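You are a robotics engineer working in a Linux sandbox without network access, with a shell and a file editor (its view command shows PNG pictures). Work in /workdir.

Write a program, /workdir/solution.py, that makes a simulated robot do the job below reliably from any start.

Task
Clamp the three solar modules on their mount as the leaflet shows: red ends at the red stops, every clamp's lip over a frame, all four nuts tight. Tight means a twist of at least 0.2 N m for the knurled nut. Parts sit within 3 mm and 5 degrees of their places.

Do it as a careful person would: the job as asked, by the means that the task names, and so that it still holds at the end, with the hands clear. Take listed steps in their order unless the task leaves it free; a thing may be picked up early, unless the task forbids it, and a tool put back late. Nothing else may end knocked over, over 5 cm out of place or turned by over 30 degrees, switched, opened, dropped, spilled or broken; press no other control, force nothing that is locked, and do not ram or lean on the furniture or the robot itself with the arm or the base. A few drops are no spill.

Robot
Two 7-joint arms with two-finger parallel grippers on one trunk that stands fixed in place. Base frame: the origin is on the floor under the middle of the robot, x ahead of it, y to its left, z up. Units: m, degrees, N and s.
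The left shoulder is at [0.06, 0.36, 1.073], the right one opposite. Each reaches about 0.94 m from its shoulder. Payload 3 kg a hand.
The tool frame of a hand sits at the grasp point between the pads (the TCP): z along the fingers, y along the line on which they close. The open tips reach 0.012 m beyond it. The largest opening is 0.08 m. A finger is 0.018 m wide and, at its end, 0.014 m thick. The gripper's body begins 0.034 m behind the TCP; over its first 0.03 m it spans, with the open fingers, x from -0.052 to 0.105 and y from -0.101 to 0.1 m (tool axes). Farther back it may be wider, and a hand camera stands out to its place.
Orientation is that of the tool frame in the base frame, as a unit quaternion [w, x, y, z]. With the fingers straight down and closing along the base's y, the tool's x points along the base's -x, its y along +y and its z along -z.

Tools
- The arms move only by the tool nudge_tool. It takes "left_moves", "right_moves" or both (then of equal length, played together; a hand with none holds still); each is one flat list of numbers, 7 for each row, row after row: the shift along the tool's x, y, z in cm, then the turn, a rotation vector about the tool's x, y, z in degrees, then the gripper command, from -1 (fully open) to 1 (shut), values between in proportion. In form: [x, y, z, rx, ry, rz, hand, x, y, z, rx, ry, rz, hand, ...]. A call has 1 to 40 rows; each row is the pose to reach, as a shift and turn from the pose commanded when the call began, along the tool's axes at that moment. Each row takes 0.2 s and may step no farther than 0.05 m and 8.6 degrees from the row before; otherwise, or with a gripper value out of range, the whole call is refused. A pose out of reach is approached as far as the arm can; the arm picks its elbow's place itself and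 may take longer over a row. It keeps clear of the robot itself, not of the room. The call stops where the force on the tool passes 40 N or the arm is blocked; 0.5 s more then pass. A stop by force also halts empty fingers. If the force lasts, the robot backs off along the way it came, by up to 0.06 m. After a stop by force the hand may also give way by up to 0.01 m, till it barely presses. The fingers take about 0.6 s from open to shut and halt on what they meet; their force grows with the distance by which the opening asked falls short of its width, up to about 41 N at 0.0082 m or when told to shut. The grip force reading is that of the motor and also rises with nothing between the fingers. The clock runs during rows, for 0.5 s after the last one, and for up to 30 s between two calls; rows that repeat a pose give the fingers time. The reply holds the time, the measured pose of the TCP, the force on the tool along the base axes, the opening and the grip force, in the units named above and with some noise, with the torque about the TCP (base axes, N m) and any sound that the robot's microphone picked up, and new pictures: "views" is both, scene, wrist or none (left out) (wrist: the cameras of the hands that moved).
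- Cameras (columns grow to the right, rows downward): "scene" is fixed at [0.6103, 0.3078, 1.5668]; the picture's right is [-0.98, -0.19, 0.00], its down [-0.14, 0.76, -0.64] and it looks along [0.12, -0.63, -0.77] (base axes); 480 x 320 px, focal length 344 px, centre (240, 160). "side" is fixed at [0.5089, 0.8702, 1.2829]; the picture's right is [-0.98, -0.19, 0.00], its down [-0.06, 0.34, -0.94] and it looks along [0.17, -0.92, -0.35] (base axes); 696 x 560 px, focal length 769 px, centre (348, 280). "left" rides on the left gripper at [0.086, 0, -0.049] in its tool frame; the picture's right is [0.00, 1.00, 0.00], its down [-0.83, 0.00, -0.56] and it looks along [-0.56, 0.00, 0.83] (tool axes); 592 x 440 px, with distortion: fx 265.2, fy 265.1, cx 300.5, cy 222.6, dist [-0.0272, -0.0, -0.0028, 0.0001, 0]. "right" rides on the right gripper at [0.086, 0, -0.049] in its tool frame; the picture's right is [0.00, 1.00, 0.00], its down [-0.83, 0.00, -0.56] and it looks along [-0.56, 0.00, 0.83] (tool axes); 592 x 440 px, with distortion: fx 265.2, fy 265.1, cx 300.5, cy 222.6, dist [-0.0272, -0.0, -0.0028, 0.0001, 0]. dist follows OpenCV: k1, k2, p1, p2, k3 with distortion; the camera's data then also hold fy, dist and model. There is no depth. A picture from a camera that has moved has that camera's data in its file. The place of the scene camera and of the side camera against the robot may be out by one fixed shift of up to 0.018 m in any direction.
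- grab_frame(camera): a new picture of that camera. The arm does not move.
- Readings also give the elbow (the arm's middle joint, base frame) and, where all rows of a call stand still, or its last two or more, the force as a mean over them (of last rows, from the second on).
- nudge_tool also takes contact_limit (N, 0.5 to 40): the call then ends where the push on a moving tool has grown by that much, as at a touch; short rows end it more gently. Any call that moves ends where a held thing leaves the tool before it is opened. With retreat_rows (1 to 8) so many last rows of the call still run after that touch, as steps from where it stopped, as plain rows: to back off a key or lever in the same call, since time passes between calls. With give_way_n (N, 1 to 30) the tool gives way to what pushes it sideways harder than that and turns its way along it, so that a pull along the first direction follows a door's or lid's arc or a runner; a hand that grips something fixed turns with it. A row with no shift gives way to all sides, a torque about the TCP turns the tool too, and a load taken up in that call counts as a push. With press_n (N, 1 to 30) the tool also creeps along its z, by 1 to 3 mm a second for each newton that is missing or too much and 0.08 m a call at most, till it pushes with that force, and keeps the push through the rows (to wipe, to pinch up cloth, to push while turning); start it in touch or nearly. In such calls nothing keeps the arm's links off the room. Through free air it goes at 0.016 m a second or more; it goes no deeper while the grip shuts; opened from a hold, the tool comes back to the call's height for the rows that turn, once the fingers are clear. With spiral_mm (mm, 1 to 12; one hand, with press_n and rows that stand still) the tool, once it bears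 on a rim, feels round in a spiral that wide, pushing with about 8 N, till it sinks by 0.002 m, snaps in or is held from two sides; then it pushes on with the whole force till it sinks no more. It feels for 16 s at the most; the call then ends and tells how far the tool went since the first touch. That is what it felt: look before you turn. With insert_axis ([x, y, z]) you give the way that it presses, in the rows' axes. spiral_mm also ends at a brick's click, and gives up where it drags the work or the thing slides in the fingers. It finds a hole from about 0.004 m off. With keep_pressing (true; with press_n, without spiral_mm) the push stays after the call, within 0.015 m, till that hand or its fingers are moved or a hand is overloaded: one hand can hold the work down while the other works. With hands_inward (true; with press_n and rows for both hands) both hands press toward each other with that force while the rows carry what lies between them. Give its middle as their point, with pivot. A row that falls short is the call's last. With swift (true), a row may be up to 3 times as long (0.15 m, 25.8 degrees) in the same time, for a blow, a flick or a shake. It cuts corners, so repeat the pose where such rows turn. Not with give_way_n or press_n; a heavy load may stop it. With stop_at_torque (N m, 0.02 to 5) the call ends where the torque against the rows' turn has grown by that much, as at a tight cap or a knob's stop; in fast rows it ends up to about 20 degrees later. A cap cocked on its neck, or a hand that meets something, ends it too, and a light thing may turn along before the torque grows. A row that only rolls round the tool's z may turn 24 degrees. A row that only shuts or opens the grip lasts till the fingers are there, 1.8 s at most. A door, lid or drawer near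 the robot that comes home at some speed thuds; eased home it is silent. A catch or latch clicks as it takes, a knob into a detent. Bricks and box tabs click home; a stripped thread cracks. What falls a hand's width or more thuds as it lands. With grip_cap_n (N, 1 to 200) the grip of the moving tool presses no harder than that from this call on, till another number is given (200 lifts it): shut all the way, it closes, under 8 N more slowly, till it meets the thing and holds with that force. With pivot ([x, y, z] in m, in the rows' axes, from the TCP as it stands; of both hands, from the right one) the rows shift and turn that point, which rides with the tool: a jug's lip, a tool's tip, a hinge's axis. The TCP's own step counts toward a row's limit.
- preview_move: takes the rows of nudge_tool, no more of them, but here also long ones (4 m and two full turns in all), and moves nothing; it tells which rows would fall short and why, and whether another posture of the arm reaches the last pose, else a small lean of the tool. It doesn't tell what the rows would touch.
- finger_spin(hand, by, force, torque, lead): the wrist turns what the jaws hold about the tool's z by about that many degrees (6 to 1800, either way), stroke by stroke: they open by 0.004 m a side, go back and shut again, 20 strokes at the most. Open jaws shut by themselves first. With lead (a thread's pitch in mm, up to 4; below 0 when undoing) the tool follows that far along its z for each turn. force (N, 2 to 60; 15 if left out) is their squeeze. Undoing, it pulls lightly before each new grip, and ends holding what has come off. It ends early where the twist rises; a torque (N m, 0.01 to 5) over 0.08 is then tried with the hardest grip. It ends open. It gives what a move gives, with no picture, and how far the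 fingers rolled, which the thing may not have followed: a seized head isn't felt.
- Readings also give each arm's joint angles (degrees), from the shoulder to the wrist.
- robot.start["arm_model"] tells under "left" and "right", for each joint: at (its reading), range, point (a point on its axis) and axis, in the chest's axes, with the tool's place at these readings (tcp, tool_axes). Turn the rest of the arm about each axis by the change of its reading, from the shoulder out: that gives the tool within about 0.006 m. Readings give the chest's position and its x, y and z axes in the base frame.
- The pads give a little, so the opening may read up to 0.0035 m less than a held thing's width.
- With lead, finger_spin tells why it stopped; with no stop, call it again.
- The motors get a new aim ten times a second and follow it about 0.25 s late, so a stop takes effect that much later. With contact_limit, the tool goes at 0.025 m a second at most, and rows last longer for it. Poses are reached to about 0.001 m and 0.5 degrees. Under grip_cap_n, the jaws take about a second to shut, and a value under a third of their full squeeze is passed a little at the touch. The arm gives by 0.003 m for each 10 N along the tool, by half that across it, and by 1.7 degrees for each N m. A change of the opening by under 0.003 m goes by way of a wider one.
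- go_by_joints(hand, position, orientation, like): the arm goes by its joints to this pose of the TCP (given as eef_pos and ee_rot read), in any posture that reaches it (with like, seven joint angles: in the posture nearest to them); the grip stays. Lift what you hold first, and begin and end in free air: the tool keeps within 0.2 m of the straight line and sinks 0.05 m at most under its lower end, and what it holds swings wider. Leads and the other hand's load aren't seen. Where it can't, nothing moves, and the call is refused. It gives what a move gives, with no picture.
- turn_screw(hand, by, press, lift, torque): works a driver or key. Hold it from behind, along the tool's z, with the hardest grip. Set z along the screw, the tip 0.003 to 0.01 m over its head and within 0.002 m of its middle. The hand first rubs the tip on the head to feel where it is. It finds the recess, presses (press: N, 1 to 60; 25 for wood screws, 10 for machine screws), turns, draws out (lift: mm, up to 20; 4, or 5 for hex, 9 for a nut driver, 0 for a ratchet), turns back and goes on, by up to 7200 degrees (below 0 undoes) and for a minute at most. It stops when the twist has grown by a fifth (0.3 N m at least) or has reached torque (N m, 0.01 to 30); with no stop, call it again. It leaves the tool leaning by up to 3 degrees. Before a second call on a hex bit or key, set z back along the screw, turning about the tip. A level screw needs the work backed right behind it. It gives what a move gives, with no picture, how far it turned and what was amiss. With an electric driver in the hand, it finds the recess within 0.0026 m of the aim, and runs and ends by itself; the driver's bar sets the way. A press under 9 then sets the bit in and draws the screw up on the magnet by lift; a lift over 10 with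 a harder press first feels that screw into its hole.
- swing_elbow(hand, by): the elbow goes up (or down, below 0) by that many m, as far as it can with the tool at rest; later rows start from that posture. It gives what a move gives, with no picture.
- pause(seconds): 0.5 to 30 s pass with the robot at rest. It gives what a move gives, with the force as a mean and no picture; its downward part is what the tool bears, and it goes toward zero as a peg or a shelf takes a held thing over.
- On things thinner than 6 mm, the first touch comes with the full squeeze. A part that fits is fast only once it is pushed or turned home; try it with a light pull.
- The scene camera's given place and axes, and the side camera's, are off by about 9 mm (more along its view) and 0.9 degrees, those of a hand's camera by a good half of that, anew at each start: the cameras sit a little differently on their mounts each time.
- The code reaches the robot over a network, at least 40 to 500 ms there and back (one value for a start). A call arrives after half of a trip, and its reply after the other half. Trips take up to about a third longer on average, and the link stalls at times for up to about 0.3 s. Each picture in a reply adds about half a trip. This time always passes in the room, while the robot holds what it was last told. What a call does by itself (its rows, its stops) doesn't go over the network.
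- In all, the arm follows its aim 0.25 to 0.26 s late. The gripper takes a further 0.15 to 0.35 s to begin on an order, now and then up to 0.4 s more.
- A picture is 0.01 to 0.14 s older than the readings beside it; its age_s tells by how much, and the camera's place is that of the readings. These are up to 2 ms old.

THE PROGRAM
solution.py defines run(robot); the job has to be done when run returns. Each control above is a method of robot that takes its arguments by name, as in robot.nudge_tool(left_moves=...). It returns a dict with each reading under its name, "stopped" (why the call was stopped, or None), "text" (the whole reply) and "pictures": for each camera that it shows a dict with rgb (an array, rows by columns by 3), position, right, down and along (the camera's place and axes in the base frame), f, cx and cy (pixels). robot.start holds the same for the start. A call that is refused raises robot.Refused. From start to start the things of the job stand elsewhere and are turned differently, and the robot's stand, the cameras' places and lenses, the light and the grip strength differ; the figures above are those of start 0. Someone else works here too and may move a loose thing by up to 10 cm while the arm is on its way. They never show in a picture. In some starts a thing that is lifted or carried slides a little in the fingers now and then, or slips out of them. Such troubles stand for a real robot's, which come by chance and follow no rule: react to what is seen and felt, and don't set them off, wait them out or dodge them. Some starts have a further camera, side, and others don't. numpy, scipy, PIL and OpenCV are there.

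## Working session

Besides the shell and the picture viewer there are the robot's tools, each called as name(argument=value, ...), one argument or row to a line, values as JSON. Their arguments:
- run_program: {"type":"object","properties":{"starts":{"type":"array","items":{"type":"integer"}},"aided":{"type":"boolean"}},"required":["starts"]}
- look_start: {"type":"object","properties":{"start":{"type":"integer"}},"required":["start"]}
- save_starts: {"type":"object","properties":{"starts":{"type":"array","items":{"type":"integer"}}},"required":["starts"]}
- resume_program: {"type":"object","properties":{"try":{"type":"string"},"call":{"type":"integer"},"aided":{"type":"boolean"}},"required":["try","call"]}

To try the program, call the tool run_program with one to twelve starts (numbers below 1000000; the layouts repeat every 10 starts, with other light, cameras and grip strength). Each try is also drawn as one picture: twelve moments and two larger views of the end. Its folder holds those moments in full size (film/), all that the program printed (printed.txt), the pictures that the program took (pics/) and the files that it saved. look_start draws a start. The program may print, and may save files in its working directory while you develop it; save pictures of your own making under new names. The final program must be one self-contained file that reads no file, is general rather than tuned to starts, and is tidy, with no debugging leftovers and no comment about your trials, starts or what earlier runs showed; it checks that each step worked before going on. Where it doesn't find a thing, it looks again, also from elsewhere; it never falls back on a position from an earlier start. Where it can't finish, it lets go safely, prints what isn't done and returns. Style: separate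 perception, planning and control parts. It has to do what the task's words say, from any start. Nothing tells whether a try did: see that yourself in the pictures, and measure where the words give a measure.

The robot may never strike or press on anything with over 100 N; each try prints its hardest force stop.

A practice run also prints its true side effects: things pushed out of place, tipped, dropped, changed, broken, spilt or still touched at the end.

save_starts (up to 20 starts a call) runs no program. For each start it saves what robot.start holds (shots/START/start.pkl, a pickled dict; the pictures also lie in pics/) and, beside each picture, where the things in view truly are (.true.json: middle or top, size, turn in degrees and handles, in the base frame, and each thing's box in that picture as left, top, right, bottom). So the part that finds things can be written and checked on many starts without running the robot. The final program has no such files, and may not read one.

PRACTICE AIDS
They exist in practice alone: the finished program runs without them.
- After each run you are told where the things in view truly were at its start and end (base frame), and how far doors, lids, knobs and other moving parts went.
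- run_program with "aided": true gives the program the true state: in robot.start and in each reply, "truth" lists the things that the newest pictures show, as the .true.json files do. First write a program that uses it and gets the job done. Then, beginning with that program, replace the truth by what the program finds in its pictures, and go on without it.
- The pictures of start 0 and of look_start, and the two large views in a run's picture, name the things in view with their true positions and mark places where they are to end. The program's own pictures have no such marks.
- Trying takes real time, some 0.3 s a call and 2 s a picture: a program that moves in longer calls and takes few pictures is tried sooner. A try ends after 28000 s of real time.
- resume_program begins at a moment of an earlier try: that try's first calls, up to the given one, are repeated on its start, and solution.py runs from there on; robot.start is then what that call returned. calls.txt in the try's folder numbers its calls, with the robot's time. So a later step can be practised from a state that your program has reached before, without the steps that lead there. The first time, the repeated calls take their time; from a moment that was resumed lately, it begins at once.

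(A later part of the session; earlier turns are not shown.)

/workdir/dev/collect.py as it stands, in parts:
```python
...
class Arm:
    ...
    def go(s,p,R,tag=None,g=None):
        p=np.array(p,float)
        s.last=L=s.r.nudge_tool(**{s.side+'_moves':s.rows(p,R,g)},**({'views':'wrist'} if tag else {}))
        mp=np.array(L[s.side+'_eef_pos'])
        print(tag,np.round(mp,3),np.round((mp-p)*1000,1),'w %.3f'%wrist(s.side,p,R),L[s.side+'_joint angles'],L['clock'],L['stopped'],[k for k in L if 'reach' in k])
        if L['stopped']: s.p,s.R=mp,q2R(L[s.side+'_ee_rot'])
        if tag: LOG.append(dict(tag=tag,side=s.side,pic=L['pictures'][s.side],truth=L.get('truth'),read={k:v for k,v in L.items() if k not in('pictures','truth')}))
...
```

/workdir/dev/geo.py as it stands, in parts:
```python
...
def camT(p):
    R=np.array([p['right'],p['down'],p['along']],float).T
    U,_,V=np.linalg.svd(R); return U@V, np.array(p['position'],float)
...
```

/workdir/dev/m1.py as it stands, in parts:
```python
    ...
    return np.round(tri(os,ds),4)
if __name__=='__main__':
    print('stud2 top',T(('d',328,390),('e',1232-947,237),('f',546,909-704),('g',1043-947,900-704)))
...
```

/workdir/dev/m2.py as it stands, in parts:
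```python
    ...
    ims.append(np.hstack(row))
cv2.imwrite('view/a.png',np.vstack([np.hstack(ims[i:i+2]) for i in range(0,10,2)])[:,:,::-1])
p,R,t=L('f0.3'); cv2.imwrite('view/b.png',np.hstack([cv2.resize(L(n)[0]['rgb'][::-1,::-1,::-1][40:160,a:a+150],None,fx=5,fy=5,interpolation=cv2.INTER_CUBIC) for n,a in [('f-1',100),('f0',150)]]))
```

```bash
cd /workdir; cat > dev/showlog.py <<'E'
import sys,pickle,cv2,numpy as np
def montage(ims,nc,out,sc=1.0):
    ims=[cv2.resize(np.ascontiguousarray(i),None,fx=sc,fy=sc,interpolation=cv2.INTER_CUBIC if sc>1 else cv2.INTER_AREA) if sc!=1 else i for i in ims]
    h=max(i.shape[0] for i in ims);w=max(i.shape[1] for i in ims)
    ims=[cv2.copyMakeBorder(i if i.ndim==3 else cv2.cvtColor(i,cv2.COLOR_GRAY2RGB),0,h-i.shape[0],0,w-i.shape[1],0) for i in ims]
    while len(ims)%nc: ims.append(ims[0]*0)
    cv2.imwrite(out,np.vstack([np.hstack(ims[i:i+nc]) for i in range(0,len(ims),nc)])[:,:,::-1])
def label(im,t):
    im=np.ascontiguousarray(im);cv2.putText(im,str(t),(5,18),0,0.6,(255,255,0),2);return im
if __name__=='__main__':
    L=pickle.load(open(sys.argv[1],'rb'))['log']
    idx=eval(sys.argv[4]) if len(sys.argv)>4 else range(len(L))
    montage([label(L[i]['pic']['rgb'][::-1,::-1],'%d %s'%(i,L[i]['tag'])) for i in idx],int(sys.argv[3]),'view/a.png',float(sys.argv[2]))
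E
python dev/showlog.py runs/013_start8/log.pkl 0.75 4
```

```text
(no output)
```

View /workdir/view/a.png

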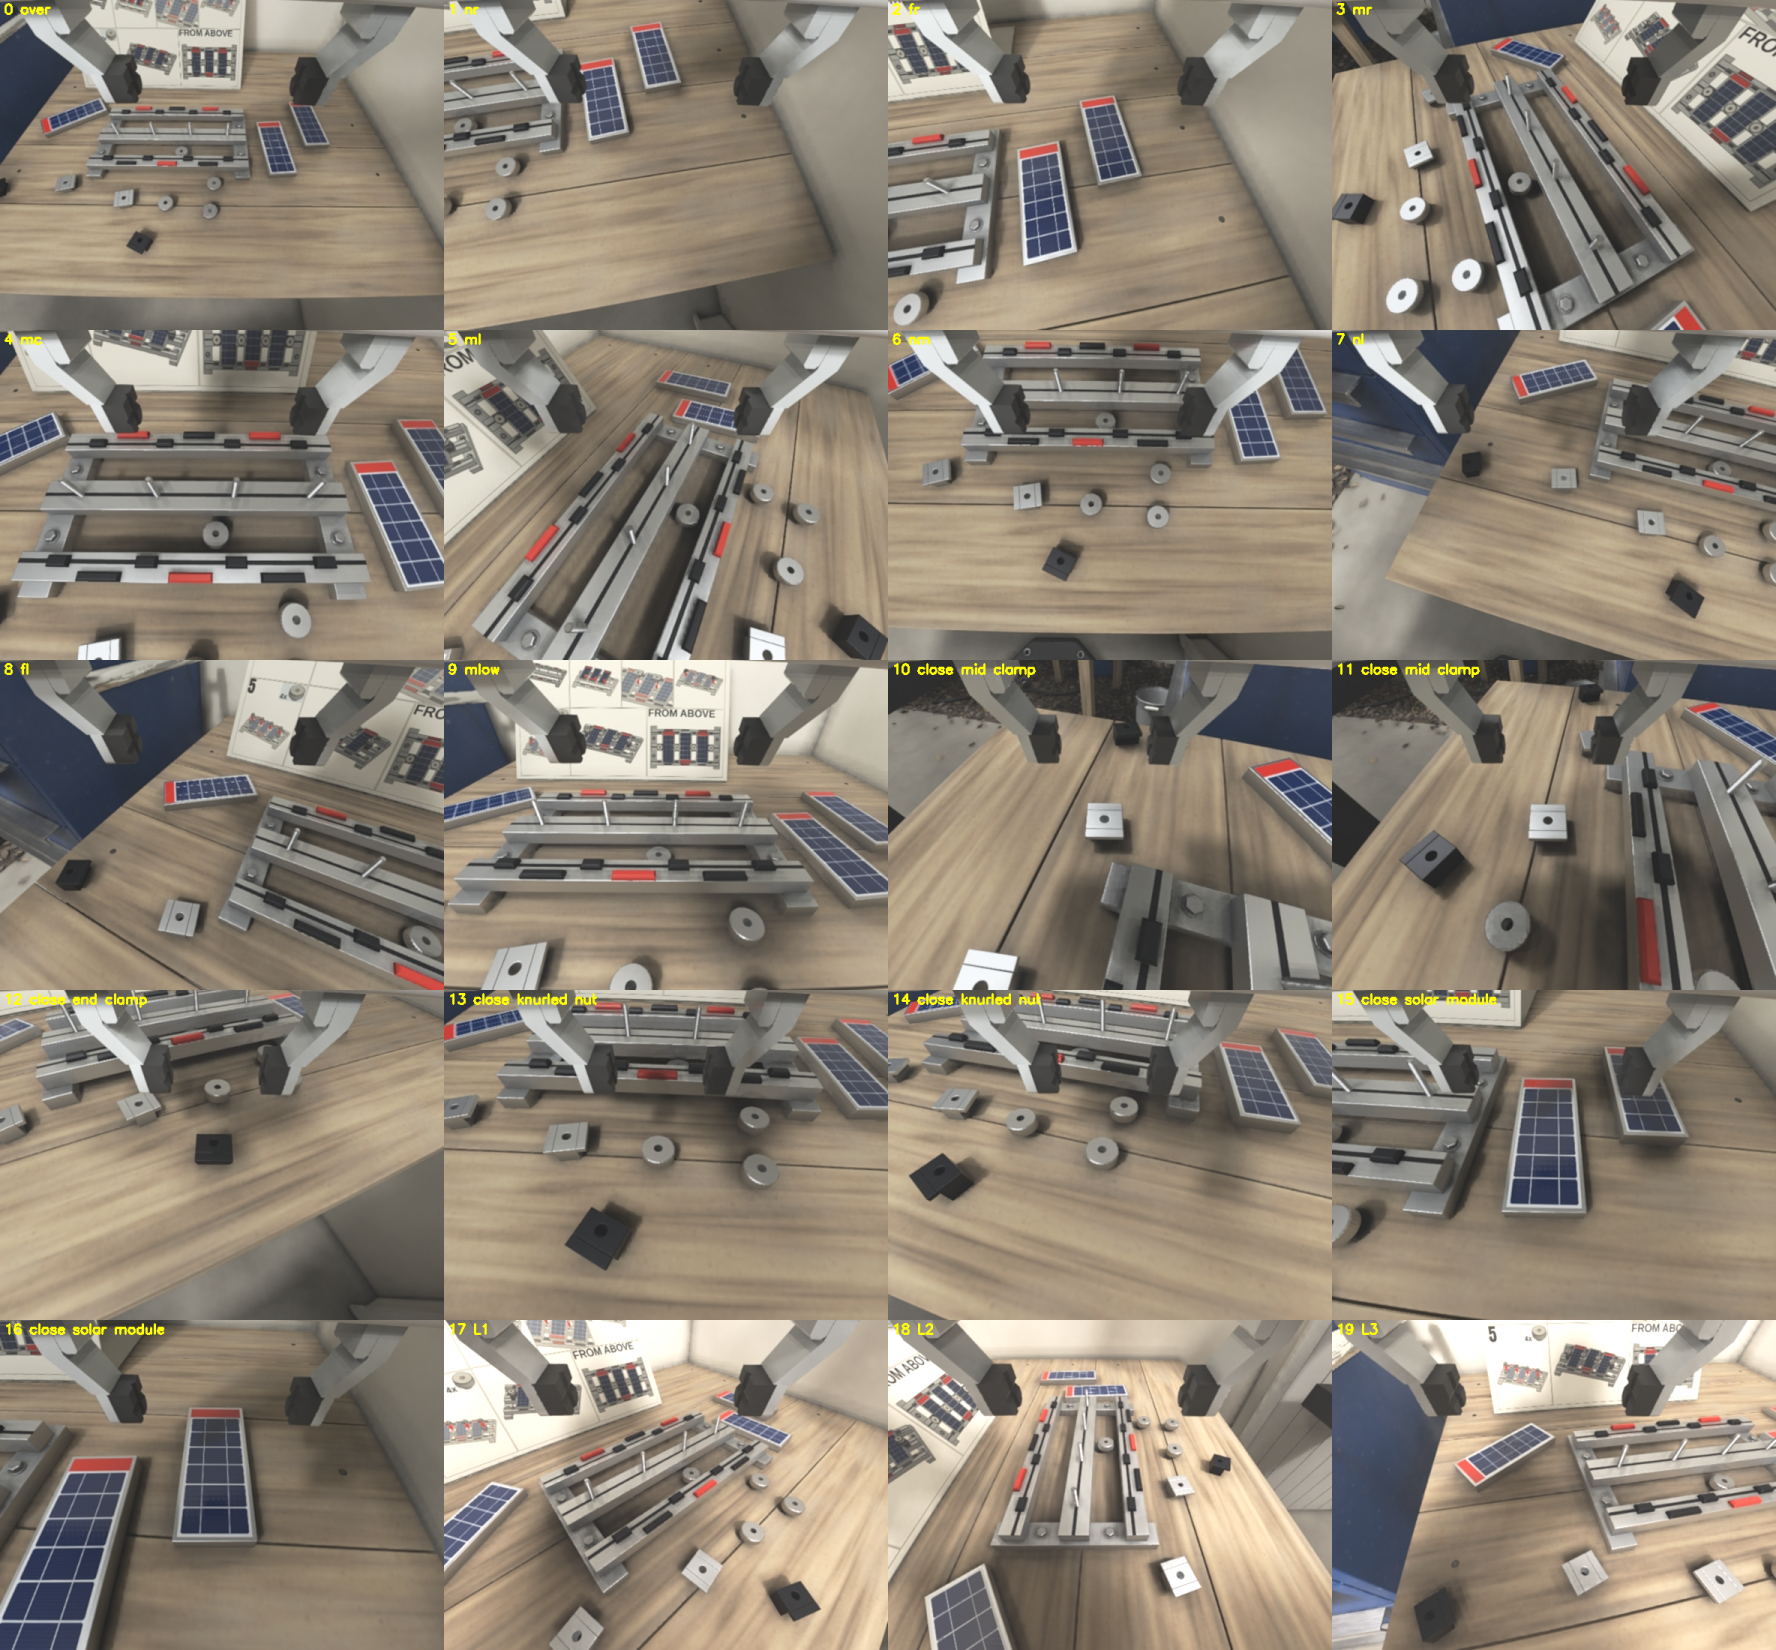

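```bash
cd /workdir; sed -i 's/^        print(tag,np.round(mp,3)/        if L["stopped"] or any("reach" in k for k in L): print(tag,np.round(mp,3)/' dev/collect.py; cp dev/collect.py solution.py
```

```text
(no output)
```

run_program(
  starts=[2,3,4,5,6,7,9,21,30,46,58,69],
  aided=true,
)

```text
start 2: the program ran to its end; ended at 50 s after 23 calls; force stops 0; side effects: none; picture: runs/014_start2/film.png
truly, at the start (base frame, m): solar module middle [0.687, 0.008, 0.747], turned -97.0 degrees; solar module middle [0.795, -0.429, 0.747], turned 105.0 degrees; solar module middle [0.75, -0.579, 0.747], turned -18.0 degrees; end clamp middle [0.567, 0.08, 0.749], turned 135.0 degrees; mid clamp middle [0.609, -0.08, 0.747], turned -45.0 degrees; mid clamp middle [0.602, -0.203, 0.747], turned -19.0 degrees; end clamp middle [0.691, -0.214, 0.749], turned 2.0 degrees; knurled nut middle [0.696, -0.271, 0.748], turned -2.0 degrees; knurled nut middle [0.625, -0.295, 0.748], turned -111.0 degrees; knurled nut middle [0.612, -0.379, 0.748], turned 51.0 degrees; knurled nut middle [0.671, -0.464, 0.748], turned -131.0 degrees
truly, at the end (base frame, m): solar module middle [0.687, 0.008, 0.747], turned -97.0 degrees; solar module middle [0.795, -0.429, 0.747], turned 105.0 degrees; solar module middle [0.75, -0.579, 0.747], turned -18.0 degrees; end clamp middle [0.567, 0.08, 0.749], turned 135.0 degrees; mid clamp middle [0.609, -0.08, 0.747], turned -45.0 degrees; mid clamp middle [0.602, -0.203, 0.747], turned -19.0 degrees; end clamp middle [0.691, -0.214, 0.749], turned 2.0 degrees; knurled nut middle [0.696, -0.271, 0.748], turned -2.0 degrees; knurled nut middle [0.625, -0.295, 0.748], turned -111.0 degrees; knurled nut middle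 [0.612, -0.379, 0.748], turned 51.0 degrees; knurled nut middle [0.671, -0.464, 0.748], turned -131.0 degrees

start 3: the program ran to its end; ended at 58 s after 25 calls; force stops 0; side effects: none; picture: runs/014_start3/film.png
truly, at the start (base frame, m): solar module middle [0.804, 0.063, 0.747], turned 128.0 degrees; solar module middle [0.828, -0.416, 0.747], turned -65.0 degrees; solar module middle [0.742, -0.538, 0.747], turned -88.0 degrees; end clamp middle [0.623, -0.009, 0.749], turned -154.0 degrees; mid clamp middle [0.599, -0.098, 0.747], turned 115.0 degrees; mid clamp middle [0.685, -0.082, 0.747], turned -73.0 degrees; end clamp middle [0.625, -0.195, 0.749], turned 71.0 degrees; knurled nut middle [0.758, -0.214, 0.748], turned 103.0 degrees; knurled nut middle [0.613, -0.317, 0.748], turned -120.0 degrees; knurled nut middle [0.643, -0.373, 0.748], turned 123.0 degrees; knurled nut middle [0.584, -0.369, 0.748], turned -171.0 degrees
truly, at the end (base frame, m): solar module middle [0.804, 0.063, 0.747], turned 128.0 degrees; solar module middle [0.828, -0.416, 0.747], turned -65.0 degrees; solar module middle [0.742, -0.538, 0.747], turned -88.0 degrees; end clamp middle [0.623, -0.009, 0.749], turned -154.0 degrees; mid clamp middle [0.599, -0.098, 0.747], turned 115.0 degrees; mid clamp middle [0.685, -0.082, 0.747], turned -73.0 degrees; end clamp middle [0.625, -0.195, 0.749], turned 71.0 degrees; knurled nut middle [0.758, -0.214, 0.748], turned 103.0 degrees; knurled nut middle [0.613, -0.317, 0.748], turned -120.0 degrees; knurled nut middle [0.643, -0.373, 0.748], turned 123.0 degrees; knurled nut middle [0.584, -0.369, 0.748], turned -171.0 degrees; leaflet middle [1.016, -0.094, 0.873], turned -92.0 degrees

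start 4: the program ran to its end; ended at 67 s after 23 calls; force stops 0; side effects: none; picture: runs/014_start4/film.png
truly, at the start (base frame, m): solar module middle [0.837, 0.028, 0.747], turned -160.0 degrees; solar module middle [0.693, -0.477, 0.747], turned 83.0 degrees; solar module middle [0.779, -0.598, 0.747], turned -64.0 degrees; end clamp middle [0.674, -0.015, 0.749], turned -153.0 degrees; mid clamp middle [0.617, 0.048, 0.747], turned 159.0 degrees; mid clamp middle [0.652, -0.152, 0.747], turned 94.0 degrees; end clamp middle [0.676, -0.204, 0.749], turned 87.0 degrees; knurled nut middle [0.644, -0.369, 0.748], turned 162.0 degrees; knurled nut middle [0.605, -0.201, 0.748], turned 166.0 degrees; knurled nut middle [0.572, -0.285, 0.748], turned 161.0 degrees; knurled nut middle [0.577, -0.39, 0.748], turned 49.0 degrees
truly, at the end (base frame, m): solar module middle [0.837, 0.028, 0.747], turned -160.0 degrees; solar module middle [0.693, -0.477, 0.747], turned 83.0 degrees; solar module middle [0.779, -0.598, 0.747], turned -64.0 degrees; end clamp middle [0.674, -0.015, 0.749], turned -153.0 degrees; mid clamp middle [0.617, 0.048, 0.747], turned 159.0 degrees; mid clamp middle [0.652, -0.152, 0.747], turned 94.0 degrees; end clamp middle [0.676, -0.204, 0.749], turned 87.0 degrees; knurled nut middle [0.644, -0.369, 0.748], turned 162.0 degrees; knurled nut middle [0.605, -0.201, 0.748], turned 166.0 degrees; knurled nut middle [0.572, -0.285, 0.748], turned 161.0 degrees; knurled nut middle [0.577, -0.39, 0.748], turned 49.0 degrees; leaflet middle [1.019, -0.148, 0.873], turned -94.0 degrees

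start 5: the program ran to its end; ended at 49 s after 22 calls; force stops 0; side effects: none; picture: runs/014_start5/film.png
truly, at the start (base frame, m): solar module middle [0.847, 0.043, 0.747], turned -106.0 degrees; solar module middle [0.795, -0.431, 0.747], turned -106.0 degrees; solar module middle [0.744, -0.568, 0.747], turned 158.0 degrees; end clamp middle [0.624, 0.09, 0.749], turned 140.0 degrees; mid clamp middle [0.587, 0.004, 0.747], turned 146.0 degrees; mid clamp middle [0.691, -0.203, 0.747], turned 18.0 degrees; end clamp middle [0.694, -0.285, 0.749], turned -173.0 degrees; knurled nut middle [0.55, -0.226, 0.748], turned -37.0 degrees; knurled nut middle [0.551, -0.297, 0.748], turned 161.0 degrees; knurled nut middle [0.623, -0.407, 0.748], turned -87.0 degrees; knurled nut middle [0.549, -0.374, 0.748], turned -160.0 degrees
truly, at the end (base frame, m): solar module middle [0.847, 0.043, 0.747], turned -106.0 degrees; solar module middle [0.795, -0.431, 0.747], turned -106.0 degrees; solar module middle [0.744, -0.568, 0.747], turned 158.0 degrees; end clamp middle [0.624, 0.09, 0.749], turned 140.0 degrees; mid clamp middle [0.587, 0.004, 0.747], turned 146.0 degrees; mid clamp middle [0.691, -0.203, 0.747], turned 18.0 degrees; end clamp middle [0.694, -0.285, 0.749], turned -173.0 degrees; knurled nut middle [0.55, -0.226, 0.748], turned -37.0 degrees; knurled nut middle [0.551, -0.297, 0.748], turned 161.0 degrees; knurled nut middle [0.623, -0.407, 0.748], turned -87.0 degrees; knurled nut middle [0.549, -0.374, 0.748], turned -160.0 degrees

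start 6: the program ran to its end; ended at 53 s after 22 calls; force stops 0; side effects: none; picture: runs/014_start6/film.png
truly, at the start (base frame, m): solar module middle [0.826, 0.043, 0.747], turned 116.0 degrees; solar module middle [0.906, -0.463, 0.747], turned -90.0 degrees; solar module middle [0.731, -0.551, 0.747], turned 111.0 degrees; end clamp middle [0.563, 0.06, 0.749], turned 54.0 degrees; mid clamp middle [0.601, -0.103, 0.747], turned 30.0 degrees; mid clamp middle [0.59, -0.027, 0.747], turned -157.0 degrees; end clamp middle [0.557, -0.195, 0.749], turned 77.0 degrees; knurled nut middle [0.756, -0.145, 0.748], turned 91.0 degrees; knurled nut middle [0.751, -0.319, 0.748], turned 85.0 degrees; knurled nut middle [0.611, -0.336, 0.748], turned -164.0 degrees; knurled nut middle [0.668, -0.449, 0.748], turned 67.0 degrees
truly, at the end (base frame, m): solar module middle [0.826, 0.043, 0.747], turned 116.0 degrees; solar module middle [0.906, -0.463, 0.747], turned -90.0 degrees; solar module middle [0.731, -0.551, 0.747], turned 111.0 degrees; end clamp middle [0.563, 0.06, 0.749], turned 54.0 degrees; mid clamp middle [0.601, -0.103, 0.747], turned 30.0 degrees; mid clamp middle [0.59, -0.027, 0.747], turned -157.0 degrees; end clamp middle [0.557, -0.195, 0.749], turned 77.0 degrees; knurled nut middle [0.756, -0.145, 0.748], turned 91.0 degrees; knurled nut middle [0.751, -0.319, 0.748], turned 85.0 degrees; knurled nut middle [0.611, -0.336, 0.748], turned -164.0 degrees; knurled nut middle [0.668, -0.449, 0.748], turned 67.0 degrees; leaflet middle [1.062, -0.203, 0.873], turned -91.0 degrees

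start 7: the program ran to its end; ended at 61 s after 24 calls; force stops 0; side effects: none; picture: runs/014_start7/film.png
truly, at the start (base frame, m): solar module middle [0.751, 0.014, 0.747], turned -133.0 degrees; solar module middle [0.703, -0.443, 0.747], turned -88.0 degrees; solar module middle [0.688, -0.588, 0.747], turned -140.0 degrees; end clamp middle [0.631, -0.041, 0.749], turned -40.0 degrees; mid clamp middle [0.545, -0.073, 0.747], turned 5.0 degrees; mid clamp middle [0.654, -0.157, 0.747], turned -83.0 degrees; end clamp middle [0.644, -0.226, 0.749], turned 41.0 degrees; knurled nut middle [0.573, -0.253, 0.748], turned 58.0 degrees; knurled nut middle [0.614, -0.35, 0.748], turned -73.0 degrees; knurled nut middle [0.632, -0.283, 0.748], turned 93.0 degrees; knurled nut middle [0.593, -0.427, 0.748], turned -171.0 degrees
truly, at the end (base frame, m): solar module middle [0.751, 0.014, 0.747], turned -133.0 degrees; solar module middle [0.703, -0.443, 0.747], turned -88.0 degrees; solar module middle [0.688, -0.588, 0.747], turned -140.0 degrees; end clamp middle [0.631, -0.041, 0.749], turned -40.0 degrees; mid clamp middle [0.545, -0.073, 0.747], turned 5.0 degrees; mid clamp middle [0.654, -0.157, 0.747], turned -83.0 degrees; end clamp middle [0.644, -0.226, 0.749], turned 41.0 degrees; knurled nut middle [0.573, -0.253, 0.748], turned 58.0 degrees; knurled nut middle [0.614, -0.35, 0.748], turned -73.0 degrees; knurled nut middle [0.632, -0.283, 0.748], turned 93.0 degrees; knurled nut middle [0.593, -0.427, 0.748], turned -171.0 degrees; leaflet middle [1.006, -0.209, 0.873], turned -88.0 degrees

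start 9: the program ran to its end; ended at 57 s after 22 calls; force stops 0; side effects: none; picture: runs/014_start9/film.png
truly, at the start (base frame, m): solar module middle [0.832, 0.049, 0.747], turned -96.0 degrees; solar module middle [0.802, -0.462, 0.747], turned -71.0 degrees; solar module middle [0.655, -0.596, 0.747], turned 158.0 degrees; end clamp middle [0.6, 0.077, 0.749], turned -152.0 degrees; mid clamp middle [0.67, -0.04, 0.747], turned 17.0 degrees; mid clamp middle [0.868, -0.032, 0.747], turned -13.0 degrees; end clamp middle [0.653, -0.106, 0.749], turned 80.0 degrees; knurled nut middle [0.646, -0.176, 0.748], turned 126.0 degrees; knurled nut middle [0.619, -0.265, 0.748], turned 56.0 degrees; knurled nut middle [0.669, -0.418, 0.748], turned -92.0 degrees; knurled nut middle [0.552, -0.358, 0.748], turned -93.0 degrees
truly, at the end (base frame, m): solar module middle [0.832, 0.049, 0.747], turned -96.0 degrees; solar module middle [0.802, -0.462, 0.747], turned -71.0 degrees; solar module middle [0.655, -0.596, 0.747], turned 158.0 degrees; end clamp middle [0.6, 0.077, 0.749], turned -152.0 degrees; mid clamp middle [0.67, -0.04, 0.747], turned 17.0 degrees; mid clamp middle [0.868, -0.032, 0.747], turned -13.0 degrees; end clamp middle [0.653, -0.106, 0.749], turned 80.0 degrees; knurled nut middle [0.646, -0.176, 0.748], turned 126.0 degrees; knurled nut middle [0.619, -0.265, 0.748], turned 56.0 degrees; knurled nut middle [0.669, -0.418, 0.748], turned -92.0 degrees; knurled nut middle [0.552, -0.358, 0.748], turned -93.0 degrees

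start 21: the program ran to its end; ended at 50 s after 22 calls; force stops 0; side effects: none; picture: runs/014_start21/film.png
truly, at the start (base frame, m): solar module middle [0.818, -0.027, 0.747], turned 83.0 degrees; solar module middle [0.712, -0.447, 0.747], turned -91.0 degrees; solar module middle [0.75, -0.585, 0.747], turned -29.0 degrees; end clamp middle [0.866, 0.063, 0.749], turned 44.0 degrees; mid clamp middle [0.639, -0.12, 0.747], turned 79.0 degrees; mid clamp middle [0.561, -0.015, 0.747], turned -179.0 degrees; end clamp middle [0.561, -0.284, 0.749], turned -124.0 degrees; knurled nut middle [0.674, -0.248, 0.748], turned -12.0 degrees; knurled nut middle [0.625, -0.325, 0.748], turned 16.0 degrees; knurled nut middle [0.608, -0.439, 0.748], turned 51.0 degrees; knurled nut middle [0.577, -0.509, 0.748], turned 42.0 degrees
truly, at the end (base frame, m): solar module middle [0.818, -0.027, 0.747], turned 83.0 degrees; solar module middle [0.712, -0.447, 0.747], turned -91.0 degrees; solar module middle [0.75, -0.585, 0.747], turned -29.0 degrees; end clamp middle [0.866, 0.063, 0.749], turned 44.0 degrees; mid clamp middle [0.639, -0.12, 0.747], turned 79.0 degrees; mid clamp middle [0.561, -0.015, 0.747], turned -179.0 degrees; end clamp middle [0.561, -0.284, 0.749], turned -124.0 degrees; knurled nut middle [0.674, -0.248, 0.748], turned -12.0 degrees; knurled nut middle [0.625, -0.325, 0.748], turned 16.0 degrees; knurled nut middle [0.608, -0.439, 0.748], turned 51.0 degrees; knurled nut middle [0.577, -0.509, 0.748], turned 42.0 degrees; leaflet middle [1.043, -0.251, 0.873], turned -98.0 degrees

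start 30: the program ran to its end; ended at 66 s after 24 calls; force stops 0; side effects: none; picture: runs/014_start30/film.png
truly, at the start (base frame, m): solar module middle [0.726, 0.013, 0.747], turned 99.0 degrees; solar module middle [0.845, -0.468, 0.747], turned -91.0 degrees; solar module middle [0.724, -0.609, 0.747], turned -108.0 degrees; end clamp middle [0.557, -0.025, 0.749], turned 45.0 degrees; mid clamp middle [0.577, -0.217, 0.747], turned -155.0 degrees; mid clamp middle [0.667, -0.156, 0.747], turned -158.0 degrees; end clamp middle [0.636, -0.306, 0.749], turned 123.0 degrees; knurled nut middle [0.641, -0.22, 0.748], turned 105.0 degrees; knurled nut middle [0.664, -0.444, 0.748], turned 22.0 degrees; knurled nut middle [0.754, -0.301, 0.748], turned 36.0 degrees; knurled nut middle [0.556, -0.475, 0.748], turned -130.0 degrees
truly, at the end (base frame, m): solar module middle [0.726, 0.013, 0.747], turned 99.0 degrees; solar module middle [0.845, -0.468, 0.747], turned -91.0 degrees; solar module middle [0.724, -0.609, 0.747], turned -108.0 degrees; end clamp middle [0.557, -0.025, 0.749], turned 45.0 degrees; mid clamp middle [0.577, -0.217, 0.747], turned -155.0 degrees; mid clamp middle [0.667, -0.156, 0.747], turned -158.0 degrees; end clamp middle [0.636, -0.306, 0.749], turned 123.0 degrees; knurled nut middle [0.641, -0.22, 0.748], turned 105.0 degrees; knurled nut middle [0.664, -0.444, 0.748], turned 22.0 degrees; knurled nut middle [0.754, -0.301, 0.748], turned 36.0 degrees; knurled nut middle [0.556, -0.475, 0.748], turned -130.0 degrees; leaflet middle [1.015, -0.137, 0.873], turned -104.0 degrees

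start 46: the program ran to its end; ended at 47 s after 22 calls; force stops 0; side effects: none; picture: runs/014_start46/film.png
truly, at the start (base frame, m): solar module middle [0.826, 0.043, 0.747], turned 116.0 degrees; solar module middle [0.906, -0.463, 0.747], turned -90.0 degrees; solar module middle [0.731, -0.551, 0.747], turned 111.0 degrees; end clamp middle [0.563, 0.06, 0.749], turned 54.0 degrees; mid clamp middle [0.601, -0.103, 0.747], turned 30.0 degrees; mid clamp middle [0.59, -0.027, 0.747], turned -157.0 degrees; end clamp middle [0.557, -0.195, 0.749], turned 77.0 degrees; knurled nut middle [0.756, -0.145, 0.748], turned 91.0 degrees; knurled nut middle [0.751, -0.319, 0.748], turned 85.0 degrees; knurled nut middle [0.611, -0.336, 0.748], turned -164.0 degrees; knurled nut middle [0.668, -0.449, 0.748], turned 67.0 degrees
truly, at the end (base frame, m): solar module middle [0.826, 0.043, 0.747], turned 116.0 degrees; solar module middle [0.906, -0.463, 0.747], turned -90.0 degrees; solar module middle [0.731, -0.551, 0.747], turned 111.0 degrees; end clamp middle [0.563, 0.06, 0.749], turned 54.0 degrees; mid clamp middle [0.601, -0.103, 0.747], turned 30.0 degrees; mid clamp middle [0.59, -0.027, 0.747], turned -157.0 degrees; end clamp middle [0.557, -0.195, 0.749], turned 77.0 degrees; knurled nut middle [0.756, -0.145, 0.748], turned 91.0 degrees; knurled nut middle [0.751, -0.319, 0.748], turned 85.0 degrees; knurled nut middle [0.611, -0.336, 0.748], turned -164.0 degrees; knurled nut middle [0.668, -0.449, 0.748], turned 67.0 degrees; leaflet middle [1.062, -0.203, 0.873], turned -91.0 degrees

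start 58: the program ran to its end; ended at 54 s after 23 calls; force stops 0; side effects: none; picture: runs/014_start58/film.png
truly, at the start (base frame, m): solar module middle [0.863, 0.066, 0.747], turned 35.0 degrees; solar module middle [0.776, -0.393, 0.747], turned -85.0 degrees; solar module middle [0.848, -0.48, 0.747], turned -87.0 degrees; end clamp middle [0.673, 0.13, 0.749], turned -65.0 degrees; mid clamp middle [0.683, 0.005, 0.747], turned 106.0 degrees; mid clamp middle [0.654, -0.111, 0.747], turned 100.0 degrees; end clamp middle [0.58, -0.154, 0.749], turned 156.0 degrees; knurled nut middle [0.645, -0.185, 0.748], turned 148.0 degrees; knurled nut middle [0.755, -0.2, 0.748], turned -135.0 degrees; knurled nut middle [0.684, -0.267, 0.748], turned -118.0 degrees; knurled nut middle [0.632, -0.26, 0.748], turned -4.0 degrees
truly, at the end (base frame, m): solar module middle [0.863, 0.066, 0.747], turned 35.0 degrees; solar module middle [0.776, -0.393, 0.747], turned -85.0 degrees; solar module middle [0.848, -0.48, 0.747], turned -87.0 degrees; end clamp middle [0.673, 0.13, 0.749], turned -65.0 degrees; mid clamp middle [0.683, 0.005, 0.747], turned 106.0 degrees; mid clamp middle [0.654, -0.111, 0.747], turned 100.0 degrees; end clamp middle [0.58, -0.154, 0.749], turned 156.0 degrees; knurled nut middle [0.645, -0.185, 0.748], turned 148.0 degrees; knurled nut middle [0.755, -0.2, 0.748], turned -135.0 degrees; knurled nut middle [0.684, -0.267, 0.748], turned -118.0 degrees; knurled nut middle [0.632, -0.26, 0.748], turned -4.0 degrees; leaflet middle [1.074, -0.124, 0.873], turned -90.0 degrees

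start 69: the program ran to its end; ended at 53 s after 22 calls; force stops 0; side effects: none; picture: runs/014_start69/film.png
truly, at the start (base frame, m): solar module middle [0.832, 0.049, 0.747], turned -96.0 degrees; solar module middle [0.802, -0.462, 0.747], turned -71.0 degrees; solar module middle [0.655, -0.596, 0.747], turned 158.0 degrees; end clamp middle [0.6, 0.077, 0.749], turned -152.0 degrees; mid clamp middle [0.67, -0.04, 0.747], turned 17.0 degrees; mid clamp middle [0.868, -0.032, 0.747], turned -13.0 degrees; end clamp middle [0.653, -0.106, 0.749], turned 80.0 degrees; knurled nut middle [0.646, -0.176, 0.748], turned 126.0 degrees; knurled nut middle [0.619, -0.265, 0.748], turned 56.0 degrees; knurled nut middle [0.669, -0.418, 0.748], turned -92.0 degrees; knurled nut middle [0.552, -0.358, 0.748], turned -93.0 degrees
truly, at the end (base frame, m): solar module middle [0.832, 0.049, 0.747], turned -96.0 degrees; solar module middle [0.802, -0.462, 0.747], turned -71.0 degrees; solar module middle [0.655, -0.596, 0.747], turned 158.0 degrees; end clamp middle [0.6, 0.077, 0.749], turned -152.0 degrees; mid clamp middle [0.67, -0.04, 0.747], turned 17.0 degrees; mid clamp middle [0.868, -0.032, 0.747], turned -13.0 degrees; end clamp middle [0.653, -0.106, 0.749], turned 80.0 degrees; knurled nut middle [0.646, -0.176, 0.748], turned 126.0 degrees; knurled nut middle [0.619, -0.265, 0.748], turned 56.0 degrees; knurled nut middle [0.669, -0.418, 0.748], turned -92.0 degrees; knurled nut middle [0.552, -0.358, 0.748], turned -93.0 degrees
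```

```bash
cd /workdir; python - <<'E'
import sys;sys.path.insert(0,'dev')
from showlog import *
import glob
ims=[]
for f in sorted(glob.glob('runs/01[34]*/log.pkl')):
    L=pickle.load(open(f,'rb'))['log']
    ims.append(label(L[6]['pic']['rgb'][::-1,::-1],f.split('/')[1]))
montage(ims,4,'view/a.png',0.75)
E
```

```text
(no output)
```

View /workdir/view/a.png

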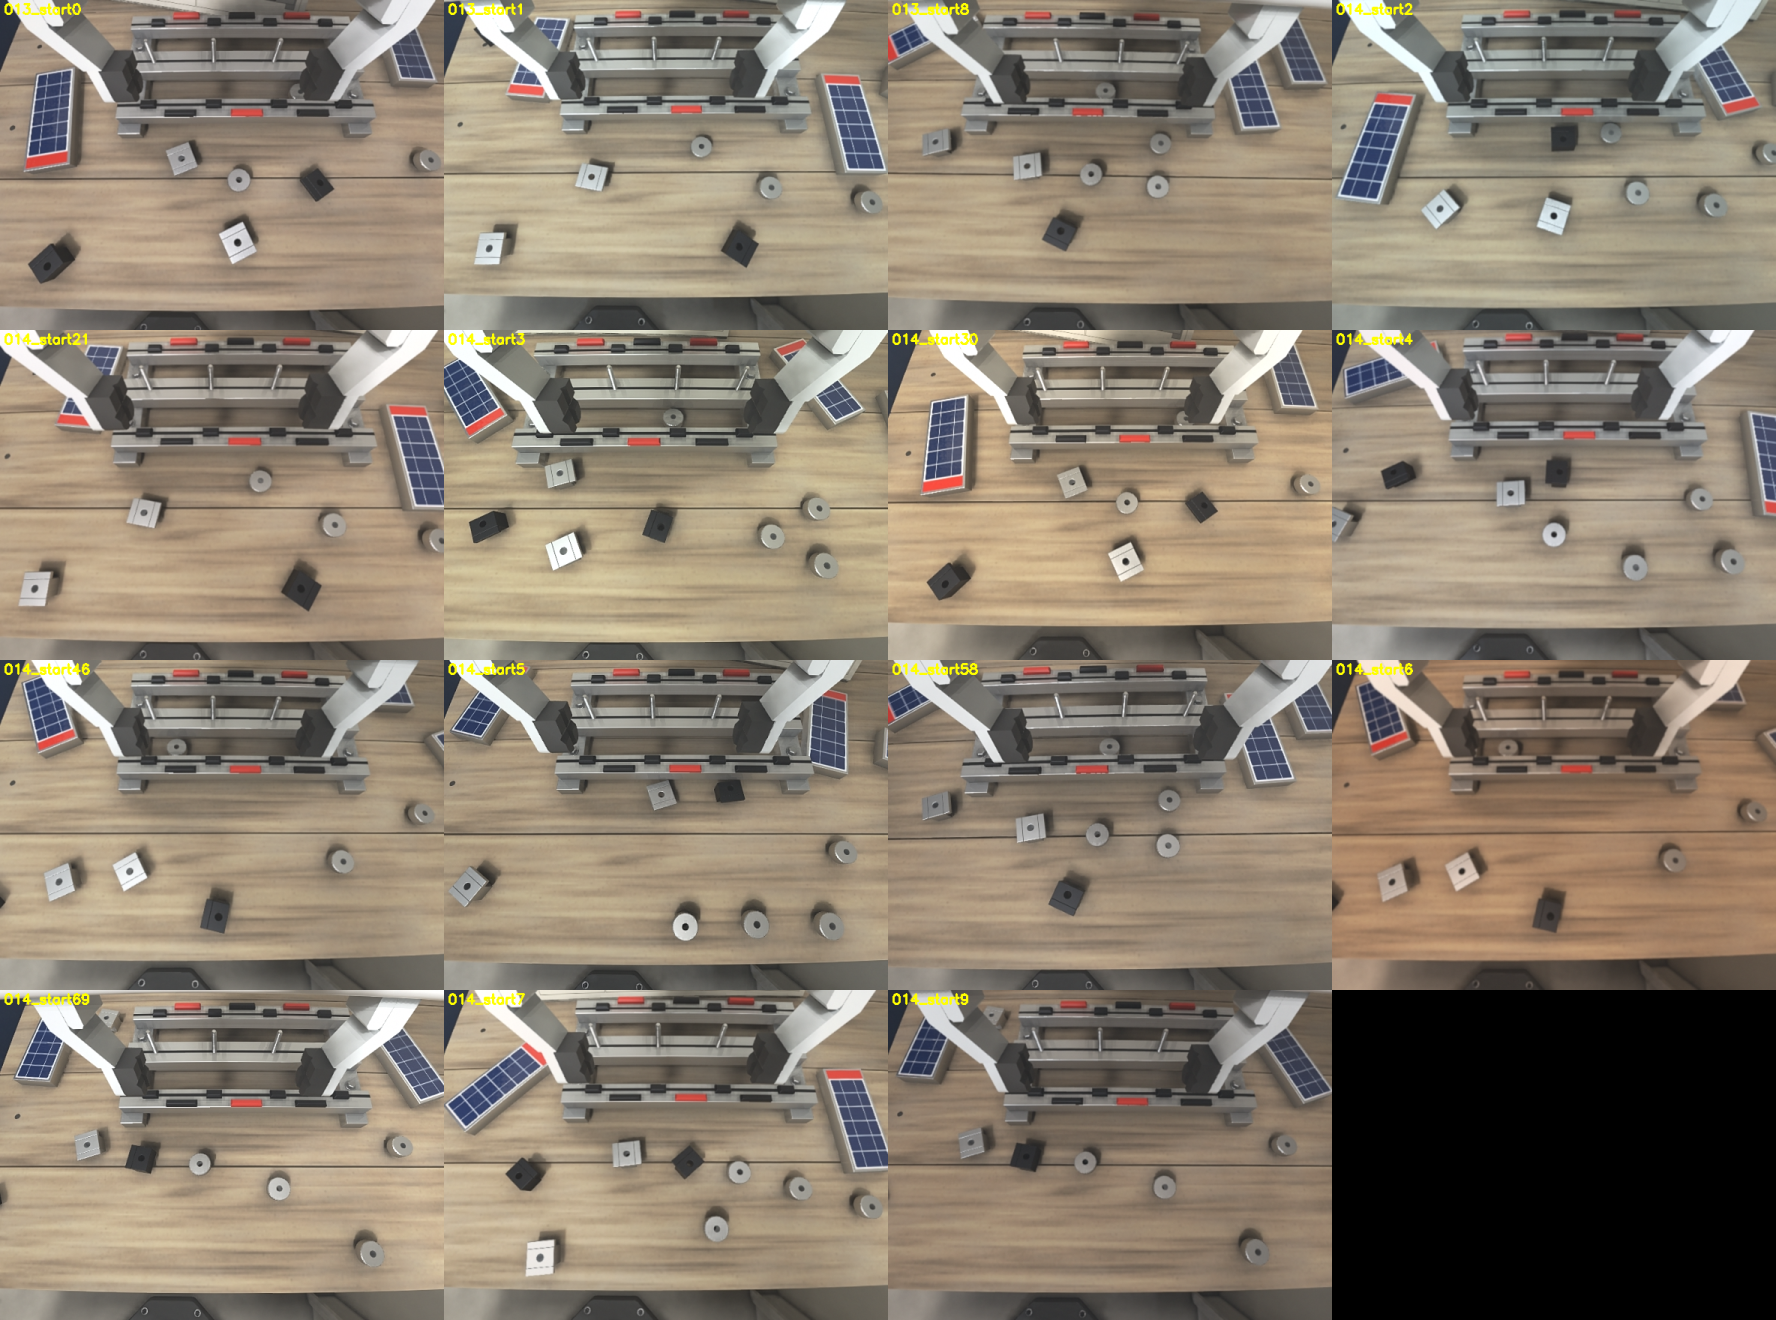

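```bash
cd /workdir; python - <<'E'
import sys;sys.path.insert(0,'dev')
from showlog import *
from geo import *
import glob
def q2R(q): return Rot.from_quat([q[1],q[2],q[3],q[0]]).as_matrix()
for f in sorted(glob.glob('runs/01[34]*/log.pkl')):
    D=pickle.load(open(f,'rb'));L=D['log']
    for side in ['right']:
        o=[];e=[]
        for l in L:
            if l['side']!=side: continue
            R,t=camT(l['pic']);tR=q2R(l['read'][side+'_ee_rot']);tp=np.array(l['read'][side+'_eef_pos'])
            o.append(tR.T@(t-tp)*1000);e.append(Rot.from_matrix(tR.T@R).as_euler('zyx',degrees=True))
        p=l['pic'] if side=='left' else L[0]['pic']
        print(f[5:16],np.round(np.mean(o,0),2),np.round(np.std(o,0),2),np.round(np.mean(e,0),2),p['f'],p['fy'],p['cx'],p['cy'],p['dist'],p['rgb'].shape,list(D['start']['pictures']))
d=pickle.load(open('runs/003_start0/e.pkl','rb'))['pic']['rgb'][::-1,::-1]
g=pickle.load(open('runs/003_start0/g.pkl','rb'))['pic']['rgb'][::-1,::-1]
L=pickle.load(open('runs/013_start8/log.pkl','rb'))['log']
montage([d[220:380,300:592],d[80:240,300:592],g[220:380,200:492],L[11]['pic']['rgb'][::-1,::-1][280:440,300:592]],2,'view/a.png',3)
E
```

```text
013_start0/ [ 85.95  -0.35 -48.93] [0.2  0.19 0.13] [ 9.004e+01 -3.421e+01  6.000e-02] 265.2 265.1 300.5 222.6 [-0.0272 -0.     -0.0028  0.0001  0.    ] (440, 592, 3) ['scene', 'right', 'left', 'side']
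013_start1/ [ 85.58   0.26 -49.06] [0.17 0.35 0.12] [ 9.005e+01 -3.423e+01 -4.000e-02] 265.2 265.1 300.5 222.6 [-0.0272 -0.     -0.0028  0.0001  0.    ] (440, 592, 3) ['scene', 'right', 'left', 'side']
013_start8/ [ 86.25  -0.4  -49.09] [0.21 0.35 0.14] [ 9.002e+01 -3.425e+01 -1.000e-02] 265.2 265.1 300.5 222.6 [-0.0272 -0.     -0.0028  0.0001  0.    ] (440, 592, 3) ['scene', 'right', 'left', 'side']
014_start2/ [ 86.49  -0.24 -48.95] [0.2  0.3  0.17] [ 8.995e+01 -3.424e+01 -7.000e-02] 265.2 265.1 300.5 222.6 [-0.0272 -0.     -0.0028  0.0001  0.    ] (440, 592, 3) ['scene', 'right', 'left', 'side']
014_start21 [ 85.88  -0.45 -48.99] [0.32 0.15 0.15] [ 8.999e+01 -3.415e+01 -7.000e-02] 265.2 265.1 300.5 222.6 [-0.0272 -0.     -0.0028  0.0001  0.    ] (440, 592, 3) ['scene', 'right', 'left', 'side']
014_start3/ [ 86.19   0.23 -48.96] [0.26 0.23 0.23] [ 8.989e+01 -3.425e+01 -3.000e-02] 265.2 265.1 300.5 222.6 [-0.0272 -0.     -0.0028  0.0001  0.    ] (440, 592, 3) ['scene', 'right', 'left', 'side']
014_start30 [ 85.73  -0.43 -49.05] [0.27 0.24 0.17] [ 9.003e+01 -3.425e+01  1.000e-02] 265.2 265.1 300.5 222.6 [-0.0272 -0.     -0.0028  0.0001  0.    ] (440, 592, 3) ['scene', 'right', 'left', 'side']
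014_start4/ [ 8.633e+01 -4.000e-02 -4.898e+01] [0.18 0.26 0.17] [ 8.997e+01 -3.422e+01 -2.000e-02] 265.2 265.1 300.5 222.6 [-0.0272 -0.     -0.0028  0.0001  0.    ] (440, 592, 3) ['scene', 'right', 'left', 'side']
014_start46 [ 85.67  -0.18 -49.04] [0.22 0.32 0.16] [ 9.004e+01 -3.421e+01  9.000e-02] 265.2 265.1 300.5 222.6 [-0.0272 -0.     -0.0028  0.0001  0.    ] (440, 592, 3) ['scene', 'right', 'left', 'side']
014_start5/ [ 85.85   0.29 -49.01] [0.25 0.29 0.16] [ 8.999e+01 -3.423e+01 -4.000e-02] 265.2 265.1 300.5 222.6 [-0.0272 -0.     -0.0028  0.0001  0.    ] (440, 592, 3) ['scene', 'right', 'left', 'side']
014_start58 [ 85.74  -0.19 -48.98] [0.22 0.18 0.21] [ 9.00e+01 -3.42e+01 -5.00e-02] 265.2 265.1 300.5 222.6 [-0.0272 -0.     -0.0028  0.0001  0.    ] (440, 592, 3) ['scene', 'right', 'left', 'side']
014_start6/ [ 85.59   0.14 -49.06] [0.25 0.31 0.22] [ 9.010e+01 -3.431e+01  4.000e-02] 265.2 265.1 300.5 222.6 [-0.0272 -0.     -0.0028  0.0001  0.    ] (440, 592, 3) ['scene', 'right', 'left', 'side']
014_start69 [ 86.3    0.17 -48.97] [0.19 0.21 0.15] [ 9.004e+01 -3.419e+01  5.000e-02] 265.2 265.1 300.5 222.6 [-0.0272 -0.     -0.0028  0.0001  0.    ] (440, 592, 3) ['scene', 'right', 'left', 'side']
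014_start7/ [ 86.26   0.4  -48.95] [0.35 0.21 0.17] [ 8.994e+01 -3.420e+01 -6.000e-02] 265.2 265.1 300.5 222.6 [-0.0272 -0.     -0.0028  0.0001  0.    ] (440, 592, 3) ['scene', 'right', 'left', 'side']
014_start9/ [ 85.83   0.37 -48.96] [0.24 0.22 0.18] [ 9.006e+01 -3.417e+01  8.000e-02] 265.2 265.1 300.5 222.6 [-0.0272 -0.     -0.0028  0.0001  0.    ] (440, 592, 3) ['scene', 'right', 'left', 'side']
```

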